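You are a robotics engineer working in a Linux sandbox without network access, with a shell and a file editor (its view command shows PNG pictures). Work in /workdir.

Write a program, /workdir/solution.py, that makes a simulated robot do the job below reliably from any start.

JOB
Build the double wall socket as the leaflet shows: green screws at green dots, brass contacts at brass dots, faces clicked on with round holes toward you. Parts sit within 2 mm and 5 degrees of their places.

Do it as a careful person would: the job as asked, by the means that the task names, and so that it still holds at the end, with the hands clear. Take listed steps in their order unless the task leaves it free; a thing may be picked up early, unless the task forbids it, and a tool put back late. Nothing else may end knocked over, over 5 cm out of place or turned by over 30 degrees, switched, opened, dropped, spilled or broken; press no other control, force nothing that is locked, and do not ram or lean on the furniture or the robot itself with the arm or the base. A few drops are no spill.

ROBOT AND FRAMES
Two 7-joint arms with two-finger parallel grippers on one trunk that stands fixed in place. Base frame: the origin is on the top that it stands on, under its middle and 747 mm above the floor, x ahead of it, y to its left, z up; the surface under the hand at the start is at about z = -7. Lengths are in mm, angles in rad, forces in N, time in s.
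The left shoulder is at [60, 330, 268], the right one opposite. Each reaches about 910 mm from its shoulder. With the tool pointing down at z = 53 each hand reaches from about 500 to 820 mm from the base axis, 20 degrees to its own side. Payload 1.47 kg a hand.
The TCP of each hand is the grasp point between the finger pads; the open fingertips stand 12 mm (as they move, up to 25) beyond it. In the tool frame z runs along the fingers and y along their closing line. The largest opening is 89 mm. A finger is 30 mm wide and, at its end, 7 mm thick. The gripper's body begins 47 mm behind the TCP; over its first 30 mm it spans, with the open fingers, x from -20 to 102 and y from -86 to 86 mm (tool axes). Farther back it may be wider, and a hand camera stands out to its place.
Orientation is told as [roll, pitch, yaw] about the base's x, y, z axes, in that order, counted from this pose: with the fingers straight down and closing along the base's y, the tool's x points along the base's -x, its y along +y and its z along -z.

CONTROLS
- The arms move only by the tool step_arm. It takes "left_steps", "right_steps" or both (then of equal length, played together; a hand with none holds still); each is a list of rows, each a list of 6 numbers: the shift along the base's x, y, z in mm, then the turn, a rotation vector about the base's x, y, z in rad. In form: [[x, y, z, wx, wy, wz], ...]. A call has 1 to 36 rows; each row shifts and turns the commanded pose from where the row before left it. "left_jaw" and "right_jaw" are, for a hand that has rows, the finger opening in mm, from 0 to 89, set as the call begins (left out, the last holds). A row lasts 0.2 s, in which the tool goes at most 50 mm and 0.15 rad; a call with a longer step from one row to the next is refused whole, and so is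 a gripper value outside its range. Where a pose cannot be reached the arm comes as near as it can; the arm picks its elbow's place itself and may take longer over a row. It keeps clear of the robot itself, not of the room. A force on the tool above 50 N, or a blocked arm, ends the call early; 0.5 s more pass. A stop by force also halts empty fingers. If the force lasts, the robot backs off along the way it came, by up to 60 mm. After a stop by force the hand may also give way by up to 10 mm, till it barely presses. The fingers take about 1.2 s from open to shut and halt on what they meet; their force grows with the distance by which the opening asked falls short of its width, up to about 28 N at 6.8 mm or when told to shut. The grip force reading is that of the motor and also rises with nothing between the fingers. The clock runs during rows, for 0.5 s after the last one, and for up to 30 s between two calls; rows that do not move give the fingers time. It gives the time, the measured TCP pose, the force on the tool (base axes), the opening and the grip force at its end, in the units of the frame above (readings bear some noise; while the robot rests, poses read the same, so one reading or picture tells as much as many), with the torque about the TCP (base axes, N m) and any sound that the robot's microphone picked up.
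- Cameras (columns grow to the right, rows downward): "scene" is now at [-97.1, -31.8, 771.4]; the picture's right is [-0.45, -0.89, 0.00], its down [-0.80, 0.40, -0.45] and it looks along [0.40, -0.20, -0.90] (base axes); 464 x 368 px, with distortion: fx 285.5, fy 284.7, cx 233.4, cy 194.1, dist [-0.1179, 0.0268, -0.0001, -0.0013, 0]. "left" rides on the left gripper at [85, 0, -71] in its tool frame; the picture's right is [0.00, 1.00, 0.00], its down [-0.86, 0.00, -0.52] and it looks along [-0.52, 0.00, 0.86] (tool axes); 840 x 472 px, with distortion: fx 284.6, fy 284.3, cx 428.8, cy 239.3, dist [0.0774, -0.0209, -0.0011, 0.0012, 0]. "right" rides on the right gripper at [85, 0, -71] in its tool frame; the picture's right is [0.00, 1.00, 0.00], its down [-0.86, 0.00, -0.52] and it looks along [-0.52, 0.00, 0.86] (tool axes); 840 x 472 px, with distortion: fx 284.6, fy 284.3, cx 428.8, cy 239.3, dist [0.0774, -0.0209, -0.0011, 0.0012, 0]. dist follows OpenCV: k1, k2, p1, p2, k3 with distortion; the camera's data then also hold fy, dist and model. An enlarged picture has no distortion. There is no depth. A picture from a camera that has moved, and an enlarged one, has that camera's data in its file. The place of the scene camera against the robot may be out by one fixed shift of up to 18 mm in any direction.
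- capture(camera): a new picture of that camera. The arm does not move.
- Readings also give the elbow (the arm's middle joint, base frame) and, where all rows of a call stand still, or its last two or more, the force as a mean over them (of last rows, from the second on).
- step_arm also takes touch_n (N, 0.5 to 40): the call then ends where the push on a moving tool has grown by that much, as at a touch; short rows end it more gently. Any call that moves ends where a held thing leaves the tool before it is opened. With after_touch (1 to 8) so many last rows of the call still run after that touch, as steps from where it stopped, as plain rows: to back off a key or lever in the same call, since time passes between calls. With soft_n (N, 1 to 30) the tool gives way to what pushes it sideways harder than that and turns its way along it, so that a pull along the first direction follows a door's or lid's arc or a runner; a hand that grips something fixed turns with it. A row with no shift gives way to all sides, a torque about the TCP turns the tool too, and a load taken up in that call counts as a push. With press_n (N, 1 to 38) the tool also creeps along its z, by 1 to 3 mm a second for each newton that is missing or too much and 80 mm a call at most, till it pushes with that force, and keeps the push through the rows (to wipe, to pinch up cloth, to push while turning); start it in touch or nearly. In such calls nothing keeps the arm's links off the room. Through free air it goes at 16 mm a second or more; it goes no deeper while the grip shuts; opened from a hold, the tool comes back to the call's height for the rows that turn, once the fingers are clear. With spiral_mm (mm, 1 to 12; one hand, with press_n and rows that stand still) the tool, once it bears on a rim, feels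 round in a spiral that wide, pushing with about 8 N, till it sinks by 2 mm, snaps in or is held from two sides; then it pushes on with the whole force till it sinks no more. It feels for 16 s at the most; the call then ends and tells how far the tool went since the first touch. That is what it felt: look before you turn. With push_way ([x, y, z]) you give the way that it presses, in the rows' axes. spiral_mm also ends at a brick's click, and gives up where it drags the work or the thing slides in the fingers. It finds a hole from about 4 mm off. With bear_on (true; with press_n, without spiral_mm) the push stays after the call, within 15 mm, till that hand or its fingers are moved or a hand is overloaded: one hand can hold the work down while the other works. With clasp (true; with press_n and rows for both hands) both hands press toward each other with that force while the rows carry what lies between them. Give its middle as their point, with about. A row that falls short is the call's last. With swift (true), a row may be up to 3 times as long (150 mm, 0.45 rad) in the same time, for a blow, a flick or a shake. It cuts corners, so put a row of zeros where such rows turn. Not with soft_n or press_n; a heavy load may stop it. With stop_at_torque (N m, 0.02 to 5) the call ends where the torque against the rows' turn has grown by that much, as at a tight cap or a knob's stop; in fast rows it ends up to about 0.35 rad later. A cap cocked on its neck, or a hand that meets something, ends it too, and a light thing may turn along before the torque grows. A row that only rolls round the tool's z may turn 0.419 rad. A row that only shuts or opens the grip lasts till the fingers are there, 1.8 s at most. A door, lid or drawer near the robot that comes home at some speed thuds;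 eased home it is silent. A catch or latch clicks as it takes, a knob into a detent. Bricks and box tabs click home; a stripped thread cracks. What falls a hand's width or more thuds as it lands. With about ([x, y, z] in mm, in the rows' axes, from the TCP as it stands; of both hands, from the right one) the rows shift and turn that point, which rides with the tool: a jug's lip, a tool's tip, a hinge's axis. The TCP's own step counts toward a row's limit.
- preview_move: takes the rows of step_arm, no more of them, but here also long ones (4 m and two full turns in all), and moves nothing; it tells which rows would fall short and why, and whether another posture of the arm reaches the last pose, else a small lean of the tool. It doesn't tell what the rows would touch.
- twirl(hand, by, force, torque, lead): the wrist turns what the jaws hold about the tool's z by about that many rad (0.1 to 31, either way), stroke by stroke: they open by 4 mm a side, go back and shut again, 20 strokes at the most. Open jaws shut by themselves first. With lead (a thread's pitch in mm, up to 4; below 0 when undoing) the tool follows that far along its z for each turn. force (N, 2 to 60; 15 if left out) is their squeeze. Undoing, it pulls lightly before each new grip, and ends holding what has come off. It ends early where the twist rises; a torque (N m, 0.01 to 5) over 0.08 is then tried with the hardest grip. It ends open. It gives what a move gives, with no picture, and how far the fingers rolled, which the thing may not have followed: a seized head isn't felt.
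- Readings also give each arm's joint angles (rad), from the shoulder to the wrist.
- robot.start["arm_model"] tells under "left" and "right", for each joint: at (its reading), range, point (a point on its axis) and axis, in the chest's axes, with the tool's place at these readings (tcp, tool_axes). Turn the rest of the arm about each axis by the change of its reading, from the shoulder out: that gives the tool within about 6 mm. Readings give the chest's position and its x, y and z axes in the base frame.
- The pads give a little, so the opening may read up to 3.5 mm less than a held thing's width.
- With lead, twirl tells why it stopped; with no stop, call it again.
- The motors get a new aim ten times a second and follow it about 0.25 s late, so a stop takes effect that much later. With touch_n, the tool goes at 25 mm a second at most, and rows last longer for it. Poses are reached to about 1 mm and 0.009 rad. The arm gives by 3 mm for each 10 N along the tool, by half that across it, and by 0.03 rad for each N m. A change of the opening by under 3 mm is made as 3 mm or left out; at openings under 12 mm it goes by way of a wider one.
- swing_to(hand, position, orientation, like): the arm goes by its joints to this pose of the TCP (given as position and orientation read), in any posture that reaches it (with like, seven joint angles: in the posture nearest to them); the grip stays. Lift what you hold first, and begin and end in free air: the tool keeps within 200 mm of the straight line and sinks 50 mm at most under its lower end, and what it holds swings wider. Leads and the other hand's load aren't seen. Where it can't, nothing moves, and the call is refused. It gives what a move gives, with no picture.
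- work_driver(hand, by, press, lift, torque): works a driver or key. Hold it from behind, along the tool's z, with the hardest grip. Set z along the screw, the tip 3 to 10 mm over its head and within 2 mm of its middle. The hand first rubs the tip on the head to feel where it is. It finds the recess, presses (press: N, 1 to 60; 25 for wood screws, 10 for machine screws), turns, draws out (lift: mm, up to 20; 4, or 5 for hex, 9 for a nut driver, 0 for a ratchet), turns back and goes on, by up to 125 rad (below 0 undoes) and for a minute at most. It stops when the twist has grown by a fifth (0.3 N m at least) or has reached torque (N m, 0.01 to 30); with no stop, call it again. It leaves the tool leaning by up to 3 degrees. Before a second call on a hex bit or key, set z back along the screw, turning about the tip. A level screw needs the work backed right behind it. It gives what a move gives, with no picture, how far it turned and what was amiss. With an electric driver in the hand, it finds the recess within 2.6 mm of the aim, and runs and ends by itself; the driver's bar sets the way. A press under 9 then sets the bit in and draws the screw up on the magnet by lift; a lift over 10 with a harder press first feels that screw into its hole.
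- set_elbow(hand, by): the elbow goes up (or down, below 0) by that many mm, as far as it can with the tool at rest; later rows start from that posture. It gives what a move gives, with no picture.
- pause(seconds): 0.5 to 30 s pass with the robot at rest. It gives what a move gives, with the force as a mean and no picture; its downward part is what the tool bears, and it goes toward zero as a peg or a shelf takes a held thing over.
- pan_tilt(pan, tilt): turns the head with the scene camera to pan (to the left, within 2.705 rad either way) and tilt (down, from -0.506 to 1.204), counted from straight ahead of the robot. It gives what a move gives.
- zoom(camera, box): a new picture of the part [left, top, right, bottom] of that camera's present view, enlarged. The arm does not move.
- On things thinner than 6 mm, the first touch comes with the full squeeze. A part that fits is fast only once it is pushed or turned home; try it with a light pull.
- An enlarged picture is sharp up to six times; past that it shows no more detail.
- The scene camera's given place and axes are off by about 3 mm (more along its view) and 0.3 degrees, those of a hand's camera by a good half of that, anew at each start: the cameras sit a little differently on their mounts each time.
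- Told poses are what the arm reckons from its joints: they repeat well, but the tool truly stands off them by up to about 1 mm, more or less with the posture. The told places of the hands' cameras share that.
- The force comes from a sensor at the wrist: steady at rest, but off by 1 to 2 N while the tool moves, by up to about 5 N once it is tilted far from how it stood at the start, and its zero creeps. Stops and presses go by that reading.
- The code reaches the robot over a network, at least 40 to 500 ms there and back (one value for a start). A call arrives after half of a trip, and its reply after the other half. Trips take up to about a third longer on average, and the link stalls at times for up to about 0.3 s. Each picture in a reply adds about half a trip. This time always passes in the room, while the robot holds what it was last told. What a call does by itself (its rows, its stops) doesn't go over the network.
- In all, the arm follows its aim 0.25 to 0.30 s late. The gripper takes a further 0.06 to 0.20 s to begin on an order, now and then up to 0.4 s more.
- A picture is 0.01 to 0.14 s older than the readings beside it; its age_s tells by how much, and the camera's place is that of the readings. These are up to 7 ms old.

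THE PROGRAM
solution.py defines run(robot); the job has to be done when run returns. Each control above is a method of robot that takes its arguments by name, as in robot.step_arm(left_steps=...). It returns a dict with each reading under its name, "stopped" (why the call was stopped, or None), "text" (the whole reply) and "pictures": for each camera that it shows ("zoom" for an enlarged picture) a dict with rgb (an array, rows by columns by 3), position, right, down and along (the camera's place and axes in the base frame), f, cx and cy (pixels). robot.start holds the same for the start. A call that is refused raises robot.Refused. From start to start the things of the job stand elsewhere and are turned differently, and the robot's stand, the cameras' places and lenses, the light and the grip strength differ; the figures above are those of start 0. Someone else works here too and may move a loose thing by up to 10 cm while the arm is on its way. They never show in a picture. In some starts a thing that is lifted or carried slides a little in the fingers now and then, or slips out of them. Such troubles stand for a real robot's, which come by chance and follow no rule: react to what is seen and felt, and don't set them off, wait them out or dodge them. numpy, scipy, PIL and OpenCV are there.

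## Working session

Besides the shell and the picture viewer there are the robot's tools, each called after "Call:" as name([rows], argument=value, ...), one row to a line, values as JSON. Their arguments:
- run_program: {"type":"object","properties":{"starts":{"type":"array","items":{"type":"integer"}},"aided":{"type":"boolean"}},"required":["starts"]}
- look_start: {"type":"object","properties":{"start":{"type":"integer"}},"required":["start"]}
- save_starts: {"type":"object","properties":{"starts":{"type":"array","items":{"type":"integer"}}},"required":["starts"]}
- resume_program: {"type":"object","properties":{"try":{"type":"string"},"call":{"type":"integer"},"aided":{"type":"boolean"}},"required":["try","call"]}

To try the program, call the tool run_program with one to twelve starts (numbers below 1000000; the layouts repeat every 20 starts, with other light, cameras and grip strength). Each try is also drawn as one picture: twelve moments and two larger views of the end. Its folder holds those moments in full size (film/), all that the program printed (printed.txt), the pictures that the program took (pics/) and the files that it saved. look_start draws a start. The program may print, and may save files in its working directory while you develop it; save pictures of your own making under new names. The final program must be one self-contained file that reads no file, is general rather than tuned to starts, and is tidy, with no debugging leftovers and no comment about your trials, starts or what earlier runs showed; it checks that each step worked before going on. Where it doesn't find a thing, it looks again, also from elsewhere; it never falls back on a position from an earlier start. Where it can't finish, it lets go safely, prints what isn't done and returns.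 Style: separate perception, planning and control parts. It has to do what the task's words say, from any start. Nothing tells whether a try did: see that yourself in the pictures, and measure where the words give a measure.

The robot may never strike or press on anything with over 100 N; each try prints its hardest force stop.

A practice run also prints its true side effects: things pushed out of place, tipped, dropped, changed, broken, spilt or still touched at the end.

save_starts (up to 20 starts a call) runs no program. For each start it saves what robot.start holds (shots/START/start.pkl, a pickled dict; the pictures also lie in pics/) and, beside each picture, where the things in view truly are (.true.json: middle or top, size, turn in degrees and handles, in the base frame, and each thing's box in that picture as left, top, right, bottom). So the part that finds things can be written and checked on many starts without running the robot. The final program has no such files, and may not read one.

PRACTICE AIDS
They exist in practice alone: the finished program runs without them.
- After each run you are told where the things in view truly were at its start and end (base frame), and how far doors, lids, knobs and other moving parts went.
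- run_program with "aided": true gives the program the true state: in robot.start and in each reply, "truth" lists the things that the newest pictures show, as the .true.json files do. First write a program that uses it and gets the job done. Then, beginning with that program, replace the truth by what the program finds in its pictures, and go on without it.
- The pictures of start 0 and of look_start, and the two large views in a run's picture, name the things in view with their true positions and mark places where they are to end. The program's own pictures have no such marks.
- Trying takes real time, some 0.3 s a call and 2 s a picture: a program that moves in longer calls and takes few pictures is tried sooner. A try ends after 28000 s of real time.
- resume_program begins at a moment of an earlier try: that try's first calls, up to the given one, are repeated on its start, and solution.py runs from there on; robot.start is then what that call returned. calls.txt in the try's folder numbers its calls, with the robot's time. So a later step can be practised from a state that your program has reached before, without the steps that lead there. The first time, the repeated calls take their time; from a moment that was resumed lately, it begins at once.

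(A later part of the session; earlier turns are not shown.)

```bash
cd /workdir/dev; cat src/10_models.py src/40_plan.py
```

```text
# ======================================================================================================================
# Part models. Each has its origin under its middle and, when built in, the axes of the jig: x along the nests.
# ======================================================================================================================

NESTS = (26.0, -26.0)
TRAY_SLOTS = (45.0, 15.0, -15.0, -45.0)
GREEN_DOTS = [(8.0, y - 16.82, 0.33) for y in NESTS]
BRASS_DOT = (0.0, 11.28, 15.92)
ROUND_HOLES = [(-23.0, 0.0, 18.56), (7.0, 0.0, 18.56)]


def jig_shape():
    post = prism([(34.52, 0), (34.52, 15.74), (36.43, 18.96), (57.05, 18.96), (57.05, 0)], 1, (-20.56, 20.56))
    ear_guide = prism([(17.14, 18.96), (17.14, 21.24), (19.14, 24.25), (20.56, 24.25), (20.56, 18.96)], 0, (41, 57.05))
    back_guide = prism([(17.65, 0), (17.65, 6.12), (19.62, 9.21), (21.56, 9.21), (21.56, 0)], 0, (18, 34.52))
    pad = block((18, 34.52), (9.05, 17.65), (0, 1.6))
    nest = mirrored([post, *mirrored([ear_guide, back_guide, pad], 1)], 0)
    return Shape([block(65.5, 61.5, (-12, 0)), *[solid + [0, y, 0] for y in NESTS for solid in nest]],
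                 [ring(dot, 4.14) for dot in GREEN_DOTS], 2.5)


def tray_shape():
    spacers = [bevelled((-16.1, 16.1), (y + 2.35, end), (0, 6), (0, 0, 1.1, bevel))
               for y, end, bevel in ((-15, 12.65, 1.1), (15, 42.65, 1.1), (45, 56.9, 0))]
    return Shape([block(31.6, 62, (-5.8, 0)), spacers[0], *mirrored(spacers[1:], 1)], spacing=2.5)


def bracket_shape():
    sheet = (19.42, 20.4)
    neck = [(x, side * y) for x, y in [(34.5, 6.6), (35.5, 7.6), (40.2, 7.9), (45.5, 5.1), (50.8, 2.9)] for side in (1, -1)]
    ear = [(50.8, 2.9), (53, 5.07), (53, 13.6), (52.1, 15.7), (50, 16.6), (45.2, 16.6), (43.1, 15.7), (42.2, 13.6),
           (42.2, 9.3), (49.5, 3)]
    end = [block((32.4, 33.38), 5.82, (0, 20.4)), block((33.38, 34.5), 5.82, sheet), prism(neck, 2, sheet),
           *mirrored([prism(ear, 2, sheet)], 1)]
    tab = [block((3.87, 12.08), (-10.33, -5.82), (0, 0.98)), block((3.87, 12.08), (-11.31, -10.33), (0, 11.26))]
    hexagon = np.array([(np.sin(angle), np.cos(angle)) for angle in np.arange(6) * PI / 3])
    screw_head = prism(hexagon * 3.28 + [8, 6.72], 1, (-14.88, -11.31))
    holes = [ring((41.4, 0, 19.9), (2, 3.1)), *mirrored([ring((47.8, 11.6, 19.9), 1.9)], 1)]
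    return Shape([block(32.4, 5.82, (0, 0.98)), *mirrored(end, 0), *tab, screw_head], mirrored(holes, 0))


def back_shape():
    body, rim, b = (0, 12.81), (12.81, 15.82), 1.02
    ends = mirrored([block((24.61, 31.62), 7.71, body), bevelled((24.61, 29.5), (-7.71, 7.71), rim, (b, b, 0, 0))], 0)
    middle = [block(24.61, 7.71, (0, 3.92)), bevelled((-24.61, 24.61), (-3.08, 3.08), (3.92, 15.82), (0, 0, b, b))]
    dotted_side = [block(31.62, (7.71, 17.03), body), bevelled((-29.5, 29.5), (7.71, 14.88), rim, (b, b, b, b))]
    notched_side = [block(31.62, (-9.55, -7.71), body), bevelled((-29.5, 29.5), (-9.55, -7.71), rim, (0, 0, 0, b)),
                    *[block(xs, (-17.03, -9.55), body) for xs in ((-31.62, 2.81), (13.14, 31.62))],
                    *[bevelled(xs, (-14.88, -9.55), rim, (b, b, b, 0)) for xs in ((-29.5, 2.81), (13.14, 29.5))]]
    return Shape([*ends, *middle, *dotted_side, *notched_side], [ring(BRASS_DOT, 2.06)])


def contact_shape():
    side = [block(24, (1.42, 2.03), (0, 11.4)), *mirrored([block((12.2, 24), (0.56, 2.03), (11.4, 17.4))], 0)]
    return Shape([block(24, 1.42, (0, 0.6)), *mirrored(side, 1)], spacing=2.0, fewest=2)


def face_shape():
    slots = [rectangle(np.add(hole, (10.5, y, 0)), length, 1.1) for hole in ROUND_HOLES
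             for y, length in ((6.3, 4.4), (-6.3, 3.5))]
    return Shape([block(31.63, 17.04, (0, 11.86)), bevelled((-29.05, 29.05), (-14.52, 14.52), (11.86, 18.46), [1.03] * 4)],
                 [*slots, *[ring(hole, 2.7) for hole in ROUND_HOLES], rectangle((0, 0, -0.1), 30.1, 15.5)])


def plate_shape():
    sheet = (0, 5.0)
    side = [(end * x, y) for x, y in [(58, 41.39), (58, 55.6), (56.7, 58.7), (53.6, 60)] for end in (1, -1)]
    return Shape([block(29.91, 10.7, sheet), *mirrored([block((29.91, 58), 41.39, sheet)], 0),
                  *mirrored([prism(side, 2, sheet)], 1)], spacing=3.0)


@dataclass(frozen=True)
class Site:
    """A box on a part, two opposite sides of which the pads can take."""
    centre: tuple
    half: tuple
    axis: int  # the fingers close along this axis of the part


@dataclass(frozen=True)
class Handling:
    """How a part is held and built in."""
    sites: tuple  # where it can be held; it is built in by the first
    tip_height: float  # of the fingertips over its underside
    spare: float  # how much wider than the part the fingers come down
    release: float  # how far over its seat it is let go, unless it touches before
    guided: float  # from this height over its seat it finds its way alone
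    slides: tuple = (0,)  # how far from the middle of the first site it may be held


@dataclass(frozen=True, eq=False)
class Kind:
    name: str
    shape: Shape
    tone: str  # the colour class that its surface has in any light
    proof: str  # the colour class that tells it from things of like shape
    mark: tuple = None  # colour class and places of what tells one end from the other
    handling: Handling = None


def box_sites(half, top):
    """The sites of a box-like part: across it, along it, and from its top to its underside."""
    body = (0, 0, half[2])
    return Site(body, half, 1), Site(body, half, 0), Site((0, 0, top / 2), (*half[:2], top / 2), 2)


BRACKET_SITES = (Site((8, -12.6, 6.7), (3, 2.3, 3), 1), Site((0, 0, 0.5), (30, 5.8, 0.5), 1),
                 *[Site((x, 0, 19.9), (3, 16.6, 0.5), 1) for x in (47.5, -47.5)],
                 *[Site((8, -10.8, 5.6), (4.1, 1.5, 5.6), axis) for axis in (0, 2)],
                 Site((0, 0, 9.7), (33.4, 5.8, 9.7), 0))
PLATE_SITES = (Site((0, 0, 2.5), (29, 10.7, 2.5), 1), *[Site((0, y, 2.5), (29, 9.3, 2.5), 1) for y in (50.7, -50.7)])

JIG = Kind("jig", jig_shape(), "grey", "grey", ("green", GREEN_DOTS))
TRAY = Kind("tray", tray_shape(), "warm", "warm")
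BRACKET = Kind("bracket", bracket_shape(), "brass", "warm", ("green", [(8, -13.5, 7.5), (8, -7, 7)]),
               Handling(BRACKET_SITES, tip_height=3, spare=16, release=0.6, guided=2.2))
BACK = Kind("back", back_shape(), "dark", "dark", ("warm", [BRASS_DOT]),
            Handling(box_sites((31.6, 17, 6.4), 15.8), tip_height=3.5, spare=10, release=0.8, guided=4))
BRASS = Kind("brass contact", contact_shape(), "brass", "golden", None,
             Handling(box_sites((24, 2, 8.75), 17.5), tip_height=11, spare=12, release=2, guided=7))
TINNED = Kind("tinned contact", BRASS.shape, "plain", "silver", None,
              replace(BRASS.handling, tip_height=12.3, release=7.5, guided=8.8))
FACE = Kind("face", face_shape(), "light", "light", ("dark", ROUND_HOLES),
            Handling(box_sites((31.6, 17, 5.9), 18.5), tip_height=3, spare=10, release=-2, guided=2.8, slides=(0, 10, -10)))
PLATE = Kind("wall plate", plate_shape(), "light", "light", None,
             Handling(PLATE_SITES, tip_height=1.5, spare=14, release=2, guided=7.5, slides=(0, 12, -12)))
CONTACTS = (BRASS, TINNED)

# A leaflet leans back on its stand; the origin is the middle of its lower edge.
LEAFLET = Shape([prism([(0, 0), (146, 265), (193, 0)], 1, (-210, 210))])
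JIG_SPACE = Shape([block(57, 48, (-12, 33))])  # what the jig and the socket in it take up
WALL = Shape([block((0, 500), 2000, (-100, 1500))])


@dataclass(frozen=True)
class Step:
    kind: Kind
    seat: tuple  # the part's origin in the jig's frame
    guides: tuple  # the kinds of the parts that it has to fit into or over


# The leaflet's steps, in their order.
STEPS = [*[Step(kind, (0, nest + y, z), guides)
           for kind, y, z, guides in [(BRACKET, 0, 0, (JIG,)), (BACK, 0, 1.5, (JIG, BRACKET)), (BRASS, 5.4, 5.4, (BACK,)),
                                      (TINNED, -5.4, 5.4, (BACK,)), (FACE, 0, 14.65, (BRACKET, BACK))] for nest in NESTS],
         Step(PLATE, (0, 0, 26.5), (FACE,))]
KIT = {JIG: 1, TRAY: 1, PLATE: 1, BRACKET: 2, BACK: 2, FACE: 2, BRASS: 2, TINNED: 2}

FINGER_SKIN = pose((0, 0, 0.5))  # the fingers look this much longer than they feel


def tip_reach(opening):
    """How far the fingertips stand beyond the TCP; they swing on links."""
    return np.sqrt(55.0 ** 2 - (opening / 2 - 8.93) ** 2) - 29.7


def rounded(half_width, top, bottom, radius):
    """The outline of a rectangle with rounded corners."""
    corner = [(half_width - radius * a, radius * b) for a, b in ((1, 0), (0.293, 0.293), (0, 1))]
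    return [(side * x, end + way * z) for x, z in corner for side in (1, -1) for end, way in ((top, 1), (bottom, -1))]


@lru_cache(maxsize=64)
def finger_shape(opening, with_links=True):
    """Both fingers in the tool frame."""
    finger = [prism(rounded(14.7, -38.05, -0.85, 2.9), 1, (0, 2.1)), prism(rounded(15.45, -38.1, 0, 2.3), 1, (2.1, 7.1)),
              block(7.5, (7.1, 14), (-45, -10.8))]
    if with_links:
        finger.append(np.vstack([block(17, (3, 22), [-36]), block(17, (0, 50), [-75])]))
    return Shape(mirrored([solid + [0, opening / 2, tip_reach(opening)] for solid in finger], 1), spacing=1.2)


# ======================================================================================================================
# Planning
# ======================================================================================================================

DOWN = np.diag([-1.0, 1.0, -1.0, 1.0])  # the tool's attitude at zero roll, pitch and yaw
HIGH = 370.0  # at this TCP height the hand clears everything on the table
HEADROOM = 52.0  # over the table, what travels clears the parts and the jig
JOINT_MARGIN = 0.04
TIGHT_ELBOW, STRAIGHT_WRIST = 3.08, 0.22  # beyond these joint angles, a small move of the tool may jerk the arm round
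TURNS = np.array([0, 1, -1, 2, -2, 3, -3, 4]) * PI / 4

# Spheres (centre, radius) round the fingers, the gripper's body, its camera and the flange, in the tool frame.
HAND_SPHERES = np.array([(0, 0, 0, 34), (0, 0, -72, 28), (0, 48, -56, 28), (0, -48, -56, 28), (45, 0, -78, 28),
                         (80, 0, -72, 28), (0, 0, -120, 50), (0, 0, -185, 44), (0, 0, -245, 40)], float)


def tool_pose(place, yaw, lean=(0, 0)):
    """The tool pointing down, turned by yaw, then leant by a level rotation vector."""
    return pose(place, (*lean, 0)) @ flat_pose((0, 0, 0), yaw) @ DOWN


def yaw_and_lean(tool):
    lean = unit(np.cross(UP, -tool[:3, 2])) * tilt_of(tool @ DOWN)
    return yaw_of(pose(turn=-lean) @ tool @ DOWN), lean[:2]


def backed_off(tool, rise):
    """The tool drawn back along its fingers until it is that much higher."""
    return tool @ pose((0, 0, rise / tool[2, 2]))


def line(start, goal, step, turn_step):
    """Evenly spaced poses after start up to goal."""
    shift, turn = origin(goal) - origin(start), turn_between(start, goal)
    count = max(1, int(np.ceil(max(np.linalg.norm(shift) / step, np.linalg.norm(turn) / turn_step))))
    attitude = shifted(start, -origin(start))
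    return [pose(origin(start) + shift * share, turn * share) @ attitude for share in np.arange(1, count + 1) / count]


class Chain:
    """The kinematics of one arm."""

    def __init__(self, start, hand):
        model = start["arm_model"][hand]
        chest = frame_of(start["chest position"], start["chest axes"])
        self.home = np.array(model["at"])
        self.low, self.high = np.array(model["range"]).T
        self.points = apply(chest, model["point"])
        self.axes = unit(model["axis"]) @ chest[:3, :3].T
        self.tool = chest @ frame_of(model["tcp"], model["tool_axes"])
        self.cross = np.cross(np.eye(3), self.axes[:, None])
        self.base = self.points[0, :2]
        self.sense = -np.sign(self.axes[0, 2])  # the two arms count their upright joints in opposite ways
        # What the arm keeps off, as (place, heights, radius): the mast, its foot, both bases and the parked upper arm.
        side, other = np.sign(self.base[1]), self.base * [1, -1]
        self.columns = [((0, 0), (0, 800), 18), ((0, 0), (0, 45), 52), (self.base, (0, 280), 80), (other, (0, 280), 78),
                        (other + (40 + 17 * side, 75 * side), (253, 560), 58)]

    def forward(self, angles):
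        """The tool pose, and a point on each joint's axis with its direction."""
        change = (angles - self.home)[:, None, None]
        turns = np.eye(3) + np.sin(change) * self.cross + (1 - np.cos(change)) * self.cross @ self.cross
        frame, points, axes = np.eye(4), np.empty((7, 3)), np.empty((7, 3))
        turn, shift = frame[:3, :3], frame[:3, 3]
        for joint in range(7):
            points[joint], axes[joint] = turn @ self.points[joint] + shift, turn @ self.axes[joint]
            turn[:] = turn @ turns[joint]
            shift[:] = points[joint] - turn @ self.points[joint]
        return frame @ self.tool, points, axes

    def solve(self, angles, goal):
        """The posture that reaches goal with the least joint motion, or None if that leaves a joint's range."""
        for _ in range(25):
            tool, points, axes = self.forward(angles)
            miss = np.r_[(origin(goal) - origin(tool)) / 300, turn_between(tool, goal)]
            if np.abs(miss).max() < 2e-3:
                return angles if self.slack(angles) > 0 else None
            jacobian = np.vstack([np.cross(axes, origin(tool) - points).T / 300, axes.T])
            step = jacobian.T @ np.linalg.solve(jacobian @ jacobian.T + 1e-3 * np.eye(6), miss)
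            angles = angles + step / max(1, np.abs(step).max() / 0.4)
        return None

    def slack(self, angles):
        return min((angles - self.low).min(), (self.high - angles).min())

    def bearing(self, tool):
        """Distance and direction of the tool from the arm's base."""
        offset = origin(tool)[:2] - self.base
        return np.linalg.norm(offset), np.arctan2(offset[1], offset[0])

    def natural(self, goal):
        """The posture with the elbow up that reaches goal, or None."""
        direction = self.bearing(goal @ pose((0, 0, -200)))[1]
        wrist = wrap(yaw_and_lean(goal)[0] - direction - PI)
        angles = self.solve(np.array([-self.sense * direction, 0, 0, 2.2, 0, 1, self.sense * wrist]), goal)
        return angles if angles is not None and self.slack(angles) > JOINT_MARGIN else None


def column_distance(points, place, heights):
    """Distances of points from an upright line segment."""
    return np.hypot(np.linalg.norm(points[:, :2] - place, axis=1), points[:, 2] - np.clip(points[:, 2], *heights))


def arm_clearance(bench, chain, angles):
    """The least room between the arm and the rest of the robot, the leaflets and, but for the fingers, table and jig."""
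    tool, joints, _ = chain.forward(angles)
    centres = np.vstack([apply(tool, HAND_SPHERES[:, :3]), np.linspace(joints[5], joints[3], 5)])
    radii = np.r_[HAND_SPHERES[:, 3], [48] * 5]
    beside = [*[column_distance(centres, place, heights) - radius for place, heights, radius in chain.columns],
              *[shape.distance(apply(inverse(place), centres)) - 8 for shape, place in bench.tall_bodies()]]
    below = [centres[:, 2] - bench.table - 20,
             *[JIG_SPACE.distance(apply(inverse(jig.pose), centres)) for jig in bench.all_of(JIG)]]
    return min((beside - radii).min(), (below - radii)[:, 1:].min())


def trace(bench, chain, angles, path, load=None):
    """The posture at the end of a path, or None if the arm or its load (points in the tool frame) can't follow it."""
    least = min(0.0, arm_clearance(bench, chain, angles) - 2)
    for tool in path:
        angles = chain.solve(angles, tool)
        if angles is None or arm_clearance(bench, chain, angles) < least:
            return None
        if load is not None and load_clearance(bench, chain, apply(tool, load)) < 0:
            return None
    return angles


def load_clearance(bench, chain, points):
    columns = [column_distance(points, place, (0, 300)).min() - 52 for place in (chain.base, chain.base * [1, -1], (0, 0))]
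    return min(*columns, *[shape.distance(apply(inverse(place), points)).min() - 4 for shape, place in bench.tall_bodies()])


def crossings(chain, angles, start, goal):
    """Ways from start to goal, straight and curved round the arm's base; the wrist turns the way that it has room."""
    (yaw, lean), (last_yaw, last_lean) = yaw_and_lean(start), yaw_and_lean(goal)
    (radius, direction), (last_radius, last_direction) = chain.bearing(start), chain.bearing(goal)
    wrist = chain.sense * angles[6] - (last_direction - direction)
    spin = wrap(wrist + last_yaw - yaw) - wrist
    count = 2 + int(max(gap(start, goal)[0] / 45, abs(spin) / 0.3, np.linalg.norm(last_lean - lean) / 0.15))
    shares = np.arange(1, count + 1) / count
    straight = origin(start) + np.outer(shares, origin(goal) - origin(start))
    directions = direction + shares * (last_direction - direction)
    for bulge in (None, 0, 90, -90):
        places = straight.copy()
        if bulge is not None:
            radii = radius + shares * (last_radius - radius) + bulge * np.sin(PI * shares)
            places[:, :2] = chain.base + radii[:, None] * np.c_[np.cos(directions), np.sin(directions)]
        yield [tool_pose(place, yaw + share * spin, lean + share * (last_lean - lean))
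               for place, share in zip(places, shares)]


def direct_routes(bench, chain, angles, start, goal, load):
    """Clear paths between two poses over the work, lowest first, each with the posture it ends in."""
    for level in (None, 190.0, HIGH):
        ends = [tool if level is None else at_height(tool, max(level, tool[2, 3])) for tool in (start, goal)]
        for crossing in crossings(chain, angles, *ends):
            crossing = [raised(tool, max(0, bench.table + HEADROOM - 3 - apply(tool, load)[:, 2].min()))
                        for tool in [ends[0], *crossing]]
            path = [*line(start, crossing[0], 60, 0.3), *crossing[1:], *line(crossing[-1], goal, 60, 0.3)]
            last = trace(bench, chain, angles, path, load)
            if last is not None:
                yield path, last


def routes(bench, chain, angles, start, goal, load):
    """A few direct paths, then detours by way of open places in front of the arm."""
    for path, _ in itertools.islice(direct_routes(bench, chain, angles, start, goal, load), 0, 9, 2):
        yield path
    for share, end in itertools.product((0.3, 1.0), (start, goal)):
        halt = tool_pose((chain.base[0] + 290, share * chain.base[1], 240), yaw_and_lean(end)[0])
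        for path, posture in itertools.islice(direct_routes(bench, chain, angles, start, halt, load), 1):
            for rest, _ in itertools.islice(direct_routes(bench, chain, posture, halt, goal, load), 1):
                yield path + rest
```

```bash
cd /workdir/dev; cat src/50_grasp.py; cat x_log.py; cat lg.sh; cat build.py; cat ed.py; ls /workdir /workdir/dev; ls /workdir/tries 2>/dev/null | tail -20
```

```text
PITCHES = np.radians([0, 15, -15, 25, -25, 35, -35, 45, -45, 55, -55, 64, -64])  # of the fingers about their closing line
SLIDES = (0, 5.5, -5.5, 11, -11, 18, -18)  # of the fingers along a site


@dataclass
class Grasp:
    tool: np.ndarray
    width: float  # of the part between the pads
    opening: float  # with which the fingers come down
    cost: float


@lru_cache(maxsize=64)
def finger_points(opening):
    fingers = finger_shape(opening)
    return np.vstack([fingers.corners, fingers.sample(fingers.creases())[0][::4]])


def finger_clearance(tool, opening, bodies):
    fingers, points = finger_shape(opening), apply(tool, finger_points(opening))
    return min((min(shape.distance(apply(inverse(place), points)).min(),
                    fingers.distance(apply(inverse(tool) @ place, shape.corners)).min()) for shape, place in bodies),
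               default=np.inf)


def hold_on(thing, site, tool):
    """How well the pads hold a site: by the area that they cover of it, and by how near that is to its centre."""
    shares = np.linspace(-0.95, 0.95, 20)
    points = np.insert(np.array(list(itertools.product(shares, shares))), site.axis, 0, axis=1) * site.half
    local = apply(inverse(tool) @ thing.pose, points + site.centre)
    covered = (np.abs(local[:, 0]) < 14) & (local[:, 2] < tip_reach(2 * site.half[site.axis]) - 1)
    if not covered.any():
        return 0.0
    area = covered.mean() * 4 * np.prod(np.delete(site.half, site.axis))
    return area / (area + 30) / (1 + np.linalg.norm(points[covered].mean(0)) / 20)


def site_poses(thing, site, heights):
    """Tool poses with a site between the pads, each with its pitch from the steepest way down."""
    centre, bottom = apply(thing.pose, site.centre), thing.corners[:, 2].min()
    tips = finger_shape(2 * site.half[site.axis], False).corners
    for side, pitch in itertools.product((1, -1), PITCHES):
        closing = side * thing.pose[:3, site.axis]
        along = unit(np.cross(UP, closing))
        tool = frame_of(centre, [along, closing, np.cross(along, closing)]) @ pose(turn=(0, pitch, 0))
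        tool = tool @ pose((np.clip(14 * pitch, -10, 10), 0, -20))
        for slide, height in itertools.product(SLIDES, heights):
            yield shifted(tool, slide * along + UP * (bottom + height - apply(tool, tips)[:, 2].min())), pitch


def fitting_poses(thing):
    """The tool poses square on a part, from which it can be built in."""
    handling = thing.kind.handling
    site = handling.sites[0]
    height = handling.tip_height + tip_reach(2 * site.half[1] + 6)
    return [(thing.pose @ tool_pose((slide, site.centre[1], height), yaw), 0.0) for slide in handling.slides for yaw in (0, PI)]


def is_steep(tool):
    """Whether the fingers point down far enough, and close levelly enough, to work on the table."""
    return tool[2, 2] < -0.4 and tool[2, 0] > -0.55 and abs(tool[2, 1]) < 0.7


def grasps(bench, thing, site, poses):
    """Those of the tool poses at which the fingers have room and find a hold."""
    width, room = 2 * site.half[site.axis], bench.room()
    bodies = [thing.body, *bench.round(thing, thing.kind.shape.radius + 40)]
    for tool, pitch in poses:
        hold = hold_on(thing, site, tool)
        if hold < 0.1 or not is_steep(tool):
            continue
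        openings = [width + spare for spare in (thing.kind.handling.spare, 7, 4.5)]
        clearance, opening = max((min(finger_clearance(tool, opening, bodies), 1.5), opening) for opening in openings)
        if clearance > -0.3 and finger_clearance(tool, width + 3, [thing.body]) > -0.3:
            tips = [(x, side * (opening / 2 + y), 25) for x in range(-15, 16, 5) for y in (2, 7) for side in (1, -1)]
            crowded = np.mean(room(apply(tool, tips)) < 0)
            lever = level_gap(apply(tool, (0, 0, 20)), thing.middle)
            yield Grasp(tool, width, opening, abs(pitch) - 2 * hold - 0.3 * clearance + crowded + lever / 100)


def miss_cost(bench, hand, tool):
    """How much a grasp has in common with those that have failed: the hand, the place and the attitude."""
    return sum((hand == other) + np.less(gap(tool, miss), (5, 0.1)) @ [1.5, 0.5] for other, miss in bench.misses)


def reach_cost(bench, chain, tool):
    """How cramped it is for the arm to work at this pose and to stand back from it; infinite where it can't."""
    least = np.inf
    for place in [tool, raised(tool, HEADROOM), backed_off(tool, HEADROOM)][:2 if tool[2, 2] < -0.99 else 3]:
        angles = chain.natural(place)
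        least = -1 if angles is None else min(least, arm_clearance(bench, chain, angles),
                                              200 * (TIGHT_ELBOW - angles[3]), 150 * (angles[5] - STRAIGHT_WRIST))
        if least < 0:
            return np.inf
    return 1.5 * ramp(least, 30, 0)


def reaches(bench, chain, tool):
    return np.isfinite(reach_cost(bench, chain, tool))


def seat_pose(bench, step):
    """Where a step's part has to go: its seat in the jig, shifted and turned as the parts that guide it are."""
    offsets = [(0, 0, 0)] if JIG in step.guides else []
    for thing in bench.built_in():
        if thing.kind in step.guides and abs(thing.step.seat[1] - step.seat[1]) < 30:
            offset = inverse(bench.jig.pose @ pose(thing.step.seat)) @ thing.pose
            offsets.append((*offset[:2, 3], yaw_of(offset)))
    x, y, yaw = np.mean(offsets, axis=0)
    return bench.jig.pose @ flat_pose(np.add(step.seat, (x, y, 0)), yaw)


def lies_in(thing, seat):
    """Whether a part lies about as it has to in its seat."""
    turns = (0,) if thing.kind.mark else (0, PI)
    return any(np.less(gap(thing.pose, seat @ flat_pose((0, 0, 0), turn)), (4, 0.1)).all() for turn in turns)


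@dataclass
class Move:
    hand: str
    thing: Thing
    grasp: Grasp
    targets: list  # the poses in which the thing may be left, the best first
    cost: float


def fitting_moves(bench, chains, thing, seat):
    """The ways to carry a part straight to its seat; chains names the hands, the one at work first."""
    for grasp in grasps(bench, thing, thing.kind.handling.sites[0], fitting_poses(thing)):
        for rank, (hand, chain) in enumerate(chains.items()):
            cost = sum(reach_cost(bench, chain, tool) for tool in (grasp.tool, seat @ inverse(thing.pose) @ grasp.tool))
            if np.isfinite(cost):
                yield Move(hand, thing, grasp, [seat], cost + grasp.cost + 0.6 * rank)


def free_spots(bench, chains, thing):
    """Places on the bare table with room for this thing and the hand, well apart and the handiest first."""
    points = bench.grid[::5, ::5].reshape(-1, 3) + UP * bench.table
    radius = thing.kind.shape.radius
    room = np.min([bench.room()(points),
                   *[other.plan_gaps(points) - 18 for other in bench.things if other is not thing]], axis=0)
    elbow_room = np.min([level_gap(points, (0, 0)), *[level_gap(points, chain.base) for chain in chains.values()],
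                         *[shape.distance(apply(inverse(place), points)) + 60 for shape, place in bench.tall_bodies()]], axis=0)
    cost = (0.5 * level_gap(points, thing.middle) + 0.5 * level_gap(points, bench.jig.middle)
            - 4 * np.minimum(room, radius + 25) - 5 * np.minimum(elbow_room, 230))
    cost[room < max(radius, 45)] = np.inf
    spots = []
    while np.isfinite(cost.min()) and len(spots) < 6:
        spots.append(points[cost.argmin()])
        cost[level_gap(points, spots[-1]) < 70] = np.inf
    return spots


def resting_places(bench, shape, rest, spots):
    """Poses in which a shape lies on a given side at these spots."""
    return [flat_pose(place, yaw_of(bench.jig.pose) + turn) @ resting_poses(shape)[rest] for place in spots for turn in TURNS]


def within_reach(bench, chain, grip, targets):
    """The first few of a thing's resting places, all on the same side, in which the arm can leave it with this grip."""
    for tool in [target @ inverse(grip) for target in targets[:1]]:
        if apply(tool, block(14, 10, [24]))[:, 2].min() < bench.table - 1 or not is_steep(tool):
            return []
    return list(itertools.islice((target for target in targets if reaches(bench, chain, target @ inverse(grip))), 10))


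def is_handy(bench, chains, thing, seat):
    """Whether a part that lies so can be built in or, if it lies on its side, be taken by a hand that leans to right it."""
    if nearest_rest(*thing.body) == UPRIGHT:
        return any(move.cost < 1.5 for move in fitting_moves(bench, chains, thing, seat))
    top = thing.pose[:3, 2]
    lean = unit(np.cross(UP, top))[:2] * PITCHES.max()
    tool = tool_pose(thing.middle, np.arctan2(top[1], top[0]), lean) @ pose((10, 0, -32))
    return any(all(reaches(bench, chain, shifted(tool, error)) for error in block(15, 15, [0])) for chain in chains.values())


def staging_moves(bench, chains, thing, seat):
    """The ways to lay a part handily on a free spot: upright if that can be, or else as near to that as can be."""
    shape, sites = thing.kind.shape, thing.kind.handling.sites
    heights = (0.8, 5, 10) if thing.corners[:, 2].max() > bench.table + 8 else (0.8,)
    choices = [*grasps(bench, thing, sites[0], fitting_poses(thing))]
    for site in sites:
        if abs(thing.pose[2, site.axis]) < 0.7:
            choices += grasps(bench, thing, site, site_poses(thing, site, heights))
    moves = [Move(hand, thing, grasp, [], grasp.cost + 0.1 * rank + miss_cost(bench, hand, grasp.tool))
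             for grasp in choices for rank, hand in enumerate(chains)]
    for move in moves:
        move.cost += reach_cost(bench, chains[move.hand], move.grasp.tool)
    moves = sorted((move for move in moves if np.isfinite(move.cost)), key=lambda move: move.cost)
    spots = free_spots(bench, chains, thing)
    for rest in np.argsort([-lying[2, 2] for lying in resting_poses(shape)]):
        targets = [target for target in resting_places(bench, shape, rest, spots)
                   if is_handy(bench, chains, Thing(thing.kind, target), seat)]
        for move in moves:
            move.targets = within_reach(bench, chains[move.hand], inverse(move.grasp.tool) @ thing.pose, targets)
            if move.targets:
                yield move


# ---- development logging (not part of the final program)
import pickle,time,traceback,sys
np.set_printoptions(precision=2,suppress=True,linewidth=200)
_T={};_L=None;_S={'t':0,'n':0,'v':0,'depth':0,'truth':[]};_views=[]
def _six(T): return np.r_[origin(T),np.degrees(Rotation.from_matrix(T[:3,:3]).as_euler('xyz'))].round(2).tolist()
def _log(*a):
    print(f"{_S['n']:4d} {_S['t']:6.1f} v{_S['v']-1:<3d}"+' '*_S['depth'],*a,file=_L,flush=True)
def _fmt(x):
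    if isinstance(x,np.ndarray): return str(_six(x) if x.shape==(4,4) else x.round(1) if x.size<8 else x.shape)
    if isinstance(x,Thing): return f'{x.kind.name}@{_six(x.pose)}'
    if isinstance(x,Kind): return x.name
    if isinstance(x,Step): return f'{x.kind.name}{x.seat}'
    if isinstance(x,Move): return f'{x.hand} {_fmt(x.thing)} tool{_six(x.grasp.tool@DOWN)} w{x.grasp.width} o{x.grasp.opening} c{x.cost:.2f} ->{_six(x.targets[0])}'
    if isinstance(x,Fit): return f'fit{_six(x.pose)} s{x.support:.2f} n{x.count}'
    if isinstance(x,(View,list,tuple)): return '.'
    return str(x)
def _wrap(cls,name,after=None):
    f=getattr(cls,name)
    def g(self,*a,**k):
        _log(f'>{name}',*map(_fmt,a));_S['depth']+=1
        try: r=f(self,*a,**k)
        except Setback as e: _log(f'!{name}',e);raise
        finally: _S['depth']-=1
        if r is not None or after: _log(f'<{name}',_fmt(r),after(self,*a) if after else '')
        return r
    setattr(cls,name,g)
for _n in('install','stage','secure'): _wrap(Builder,_n)
for _n in('take','lay_down','insert','let_go','press_on','free_hand'): _wrap(Handler,_n)
_rel=lambda b,t:_six(inverse(b.jig.pose@pose(t.step.seat if t.step else (0,0,0)))@t.pose)
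_wrap(Scout,'misfit',lambda s,t,st:f'{t.kind.name} rel {_six(inverse(s.bench.jig.pose@pose(st.seat))@t.pose)}')
for _n in('search_near','look_round','recover'): _wrap(Scout,_n)
_wrap(Scout,'identify',lambda s,t,*a:_fmt(t))
_wrap(Scout,'confirm',lambda s,t:_fmt(t)+f' table {s.bench.table:.1f}')
_wrap(Scout,'survey',lambda s,*a:f'table {s.bench.table:.1f} missing {[k.name for k in s.bench.missing()]} leaflets {[_six(p)[:2] for p in s.bench.leaflets]}\n'+'\n'.join('        '+_fmt(t) for t in s.bench.things))
_wrap(Scout,'measure_work',lambda s,*a:f'jig {_six(s.bench.jig.pose)} '+' '.join(f'{t.kind.name[:4]}{_rel(s.bench,t)[:2]}' for t in sorted(s.bench.built_in(),key=lambda t:STEPS.index(t.step))))
_wrap(Scout,'measure_grip')
_st=lambda s,*a:f'tool {_six(s.tool@DOWN)} off {origin(s.tool)-origin(s.aim)} F {s.force} o {s.opening}'
for _n in('feel','settle','swing'): _wrap(Arm,_n,_st)
for _n in('travel',): _wrap(Arm,_n)
_wrap(Arm,'calibrate',lambda s:_six(s.correction))
_fit0=fit_pose
def fit_pose(view,shape,guess,*a,**k):
    r=_fit0(view,shape,guess,*a,**k)
    _log('  fit',next((q.name for q in KIT if q.shape is shape),'fingers'),_fmt(r),'d',np.round(_six(inverse(guess.pose)@r.pose),1));return r
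_lr0=looks_right
def looks_right(view,kind,fit,bodies,known):
    r=_lr0(view,kind,fit,bodies,known)
    if fit.support>.3: _log('  looks',kind.name,r,known,f's{fit.support:.2f} n{fit.count}',' '.join(f'{t}:{tone_share(view,t,kind.shape,fit.pose,bodies):.2f}' for t in(kind.tone,kind.proof,'table')),f'mark {mark_evidence(view,kind,fit.pose):.2f}')
    return r
_v0=Arm.view
def _view(self,box=None):
    v=_v0(self,box);_S['v']+=1
    _views.append(dict(hand=self.hand,jpg=cv2.imencode('.jpg',v.rgb.astype(np.uint8),[1,96,cv2.IMWRITE_JPEG_SAMPLING_FACTOR,cv2.IMWRITE_JPEG_SAMPLING_FACTOR_444])[1],camera=v.camera,f=v.focal,c=v.centre,tool=self.tool,opening=self.opening,truth=_S['truth'],table=self.bench.table,leaflets=list(self.bench.leaflets),things=[(t.kind.name,t.pose,STEPS.index(t.step) if t.step else None) for t in self.bench.things]))
    return v
Arm.view=_view
class _Spy:
    def __init__(s,r): s._r=r;s.start=r.start;s.Refused=r.Refused
    def __getattr__(s,n):
        def f(**k):
            _S['n']+=1;t0=time.time()
            try: r=getattr(s._r,n)(**k)
            except s.Refused as e: _log('REFUSED',n,e);raise
            _T[n]=_T.get(n,0)+time.time()-t0
            _S['t']=r.get('time_s',_S['t']);_S['truth']=r.get('truth',[])
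            if r.get('stopped') and 'as was asked' not in r['stopped']: _log('STOP',r['stopped'])
            if r.get('heard'): _log('HEARD',r['heard'])
            if n=='preview_move' and 'short' in r['text']: _log('PREVIEW',r['text'][:300])
            if n=='step_arm' and sys._getframe(2).f_code.co_name=='press':
                h='left' if 'left_steps' in k else 'right';_log('   p',r[h+'_position'],r[h+'_ft_force'])
            return r
        return f
_run0=run
Builder.TRIES=10
def run(robot):
    global _L
    _L=open('log.txt','w');t=time.time();c=time.process_time()
    try: _run0(_Spy(robot))
    except Exception: traceback.print_exc(file=_L);print(traceback.format_exc()[-500:])
    print(f"calls {_S['n']} views {_S['v']} real {time.time()-t:.0f} cpu {time.process_time()-c:.0f}")
    _log(_T)
    pickle.dump(_views,open('views.pkl','wb'))
#!/bin/bash
# usage: lg.sh run pattern before after [n-th match]
grep -v "  fit \|looks \|swing\|settle\|>feel\|>measure\|>let_go\|<travel True\|>confirm\|>identify\|>misfit" /workdir/runs/*$1/log.txt | grep -m${5:-1} -B$3 -A$4 "$2" | cut -c1-${W:-210}
"""usage: build.py [extra files...]  -> /workdir/solution.py = src/*.py + extras"""
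import glob,sys
s=''.join(open(f).read() for f in sorted(glob.glob('/workdir/dev/src/*.py'))).rstrip()+'\n'
for f in sys.argv[1:]: s+='\n\n'+open(f).read()
open('/workdir/solution.py','w').write(s)
import glob
def sub(old,new,count=1):
    hits=[f for f in sorted(glob.glob('/workdir/dev/src/*.py')) if old in open(f).read()]
    assert len(hits)==1,(len(hits),old)
    s=open(hits[0]).read();assert count is None or s.count(old)==count,(s.count(old),old)
    open(hits[0],'w').write(s.replace(old,new))
def between(start,end,new):
    hits=[f for f in sorted(glob.glob('/workdir/dev/src/*.py')) if start in open(f).read()]
    assert len(hits)==1,(len(hits),start)
    s=open(hits[0]).read();assert s.count(start)==1,start;i=s.index(start);j=s.index(end,i+1) if end else len(s)
    open(hits[0],'w').write(s[:i]+new+s[j:])
/workdir:
dev
pics
runs
shots
solution.py
start0
view

/workdir/dev:
base.py
build.py
dims.py
e.py
ed.py
fing.py
hunt.pkl
hunt.py
hunt2.pkl
hunt2.py
ins.py
kin.py
lay.py
lg.sh
lib.py
list.py
metro_fixed.pkl
mont.py
plan_all.py
plan_t.py
pr.pkl
pr.py
pr2.pkl
pr2.py
pr3.py
pr4.py
pr5.py
pr6.py
rect.py
src
t.py
t1.py
t_dims.py
t_find.py
t_held.py
t_tone.py
x_collect.py
x_drop.py
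x_log.py
x_probe.py
```

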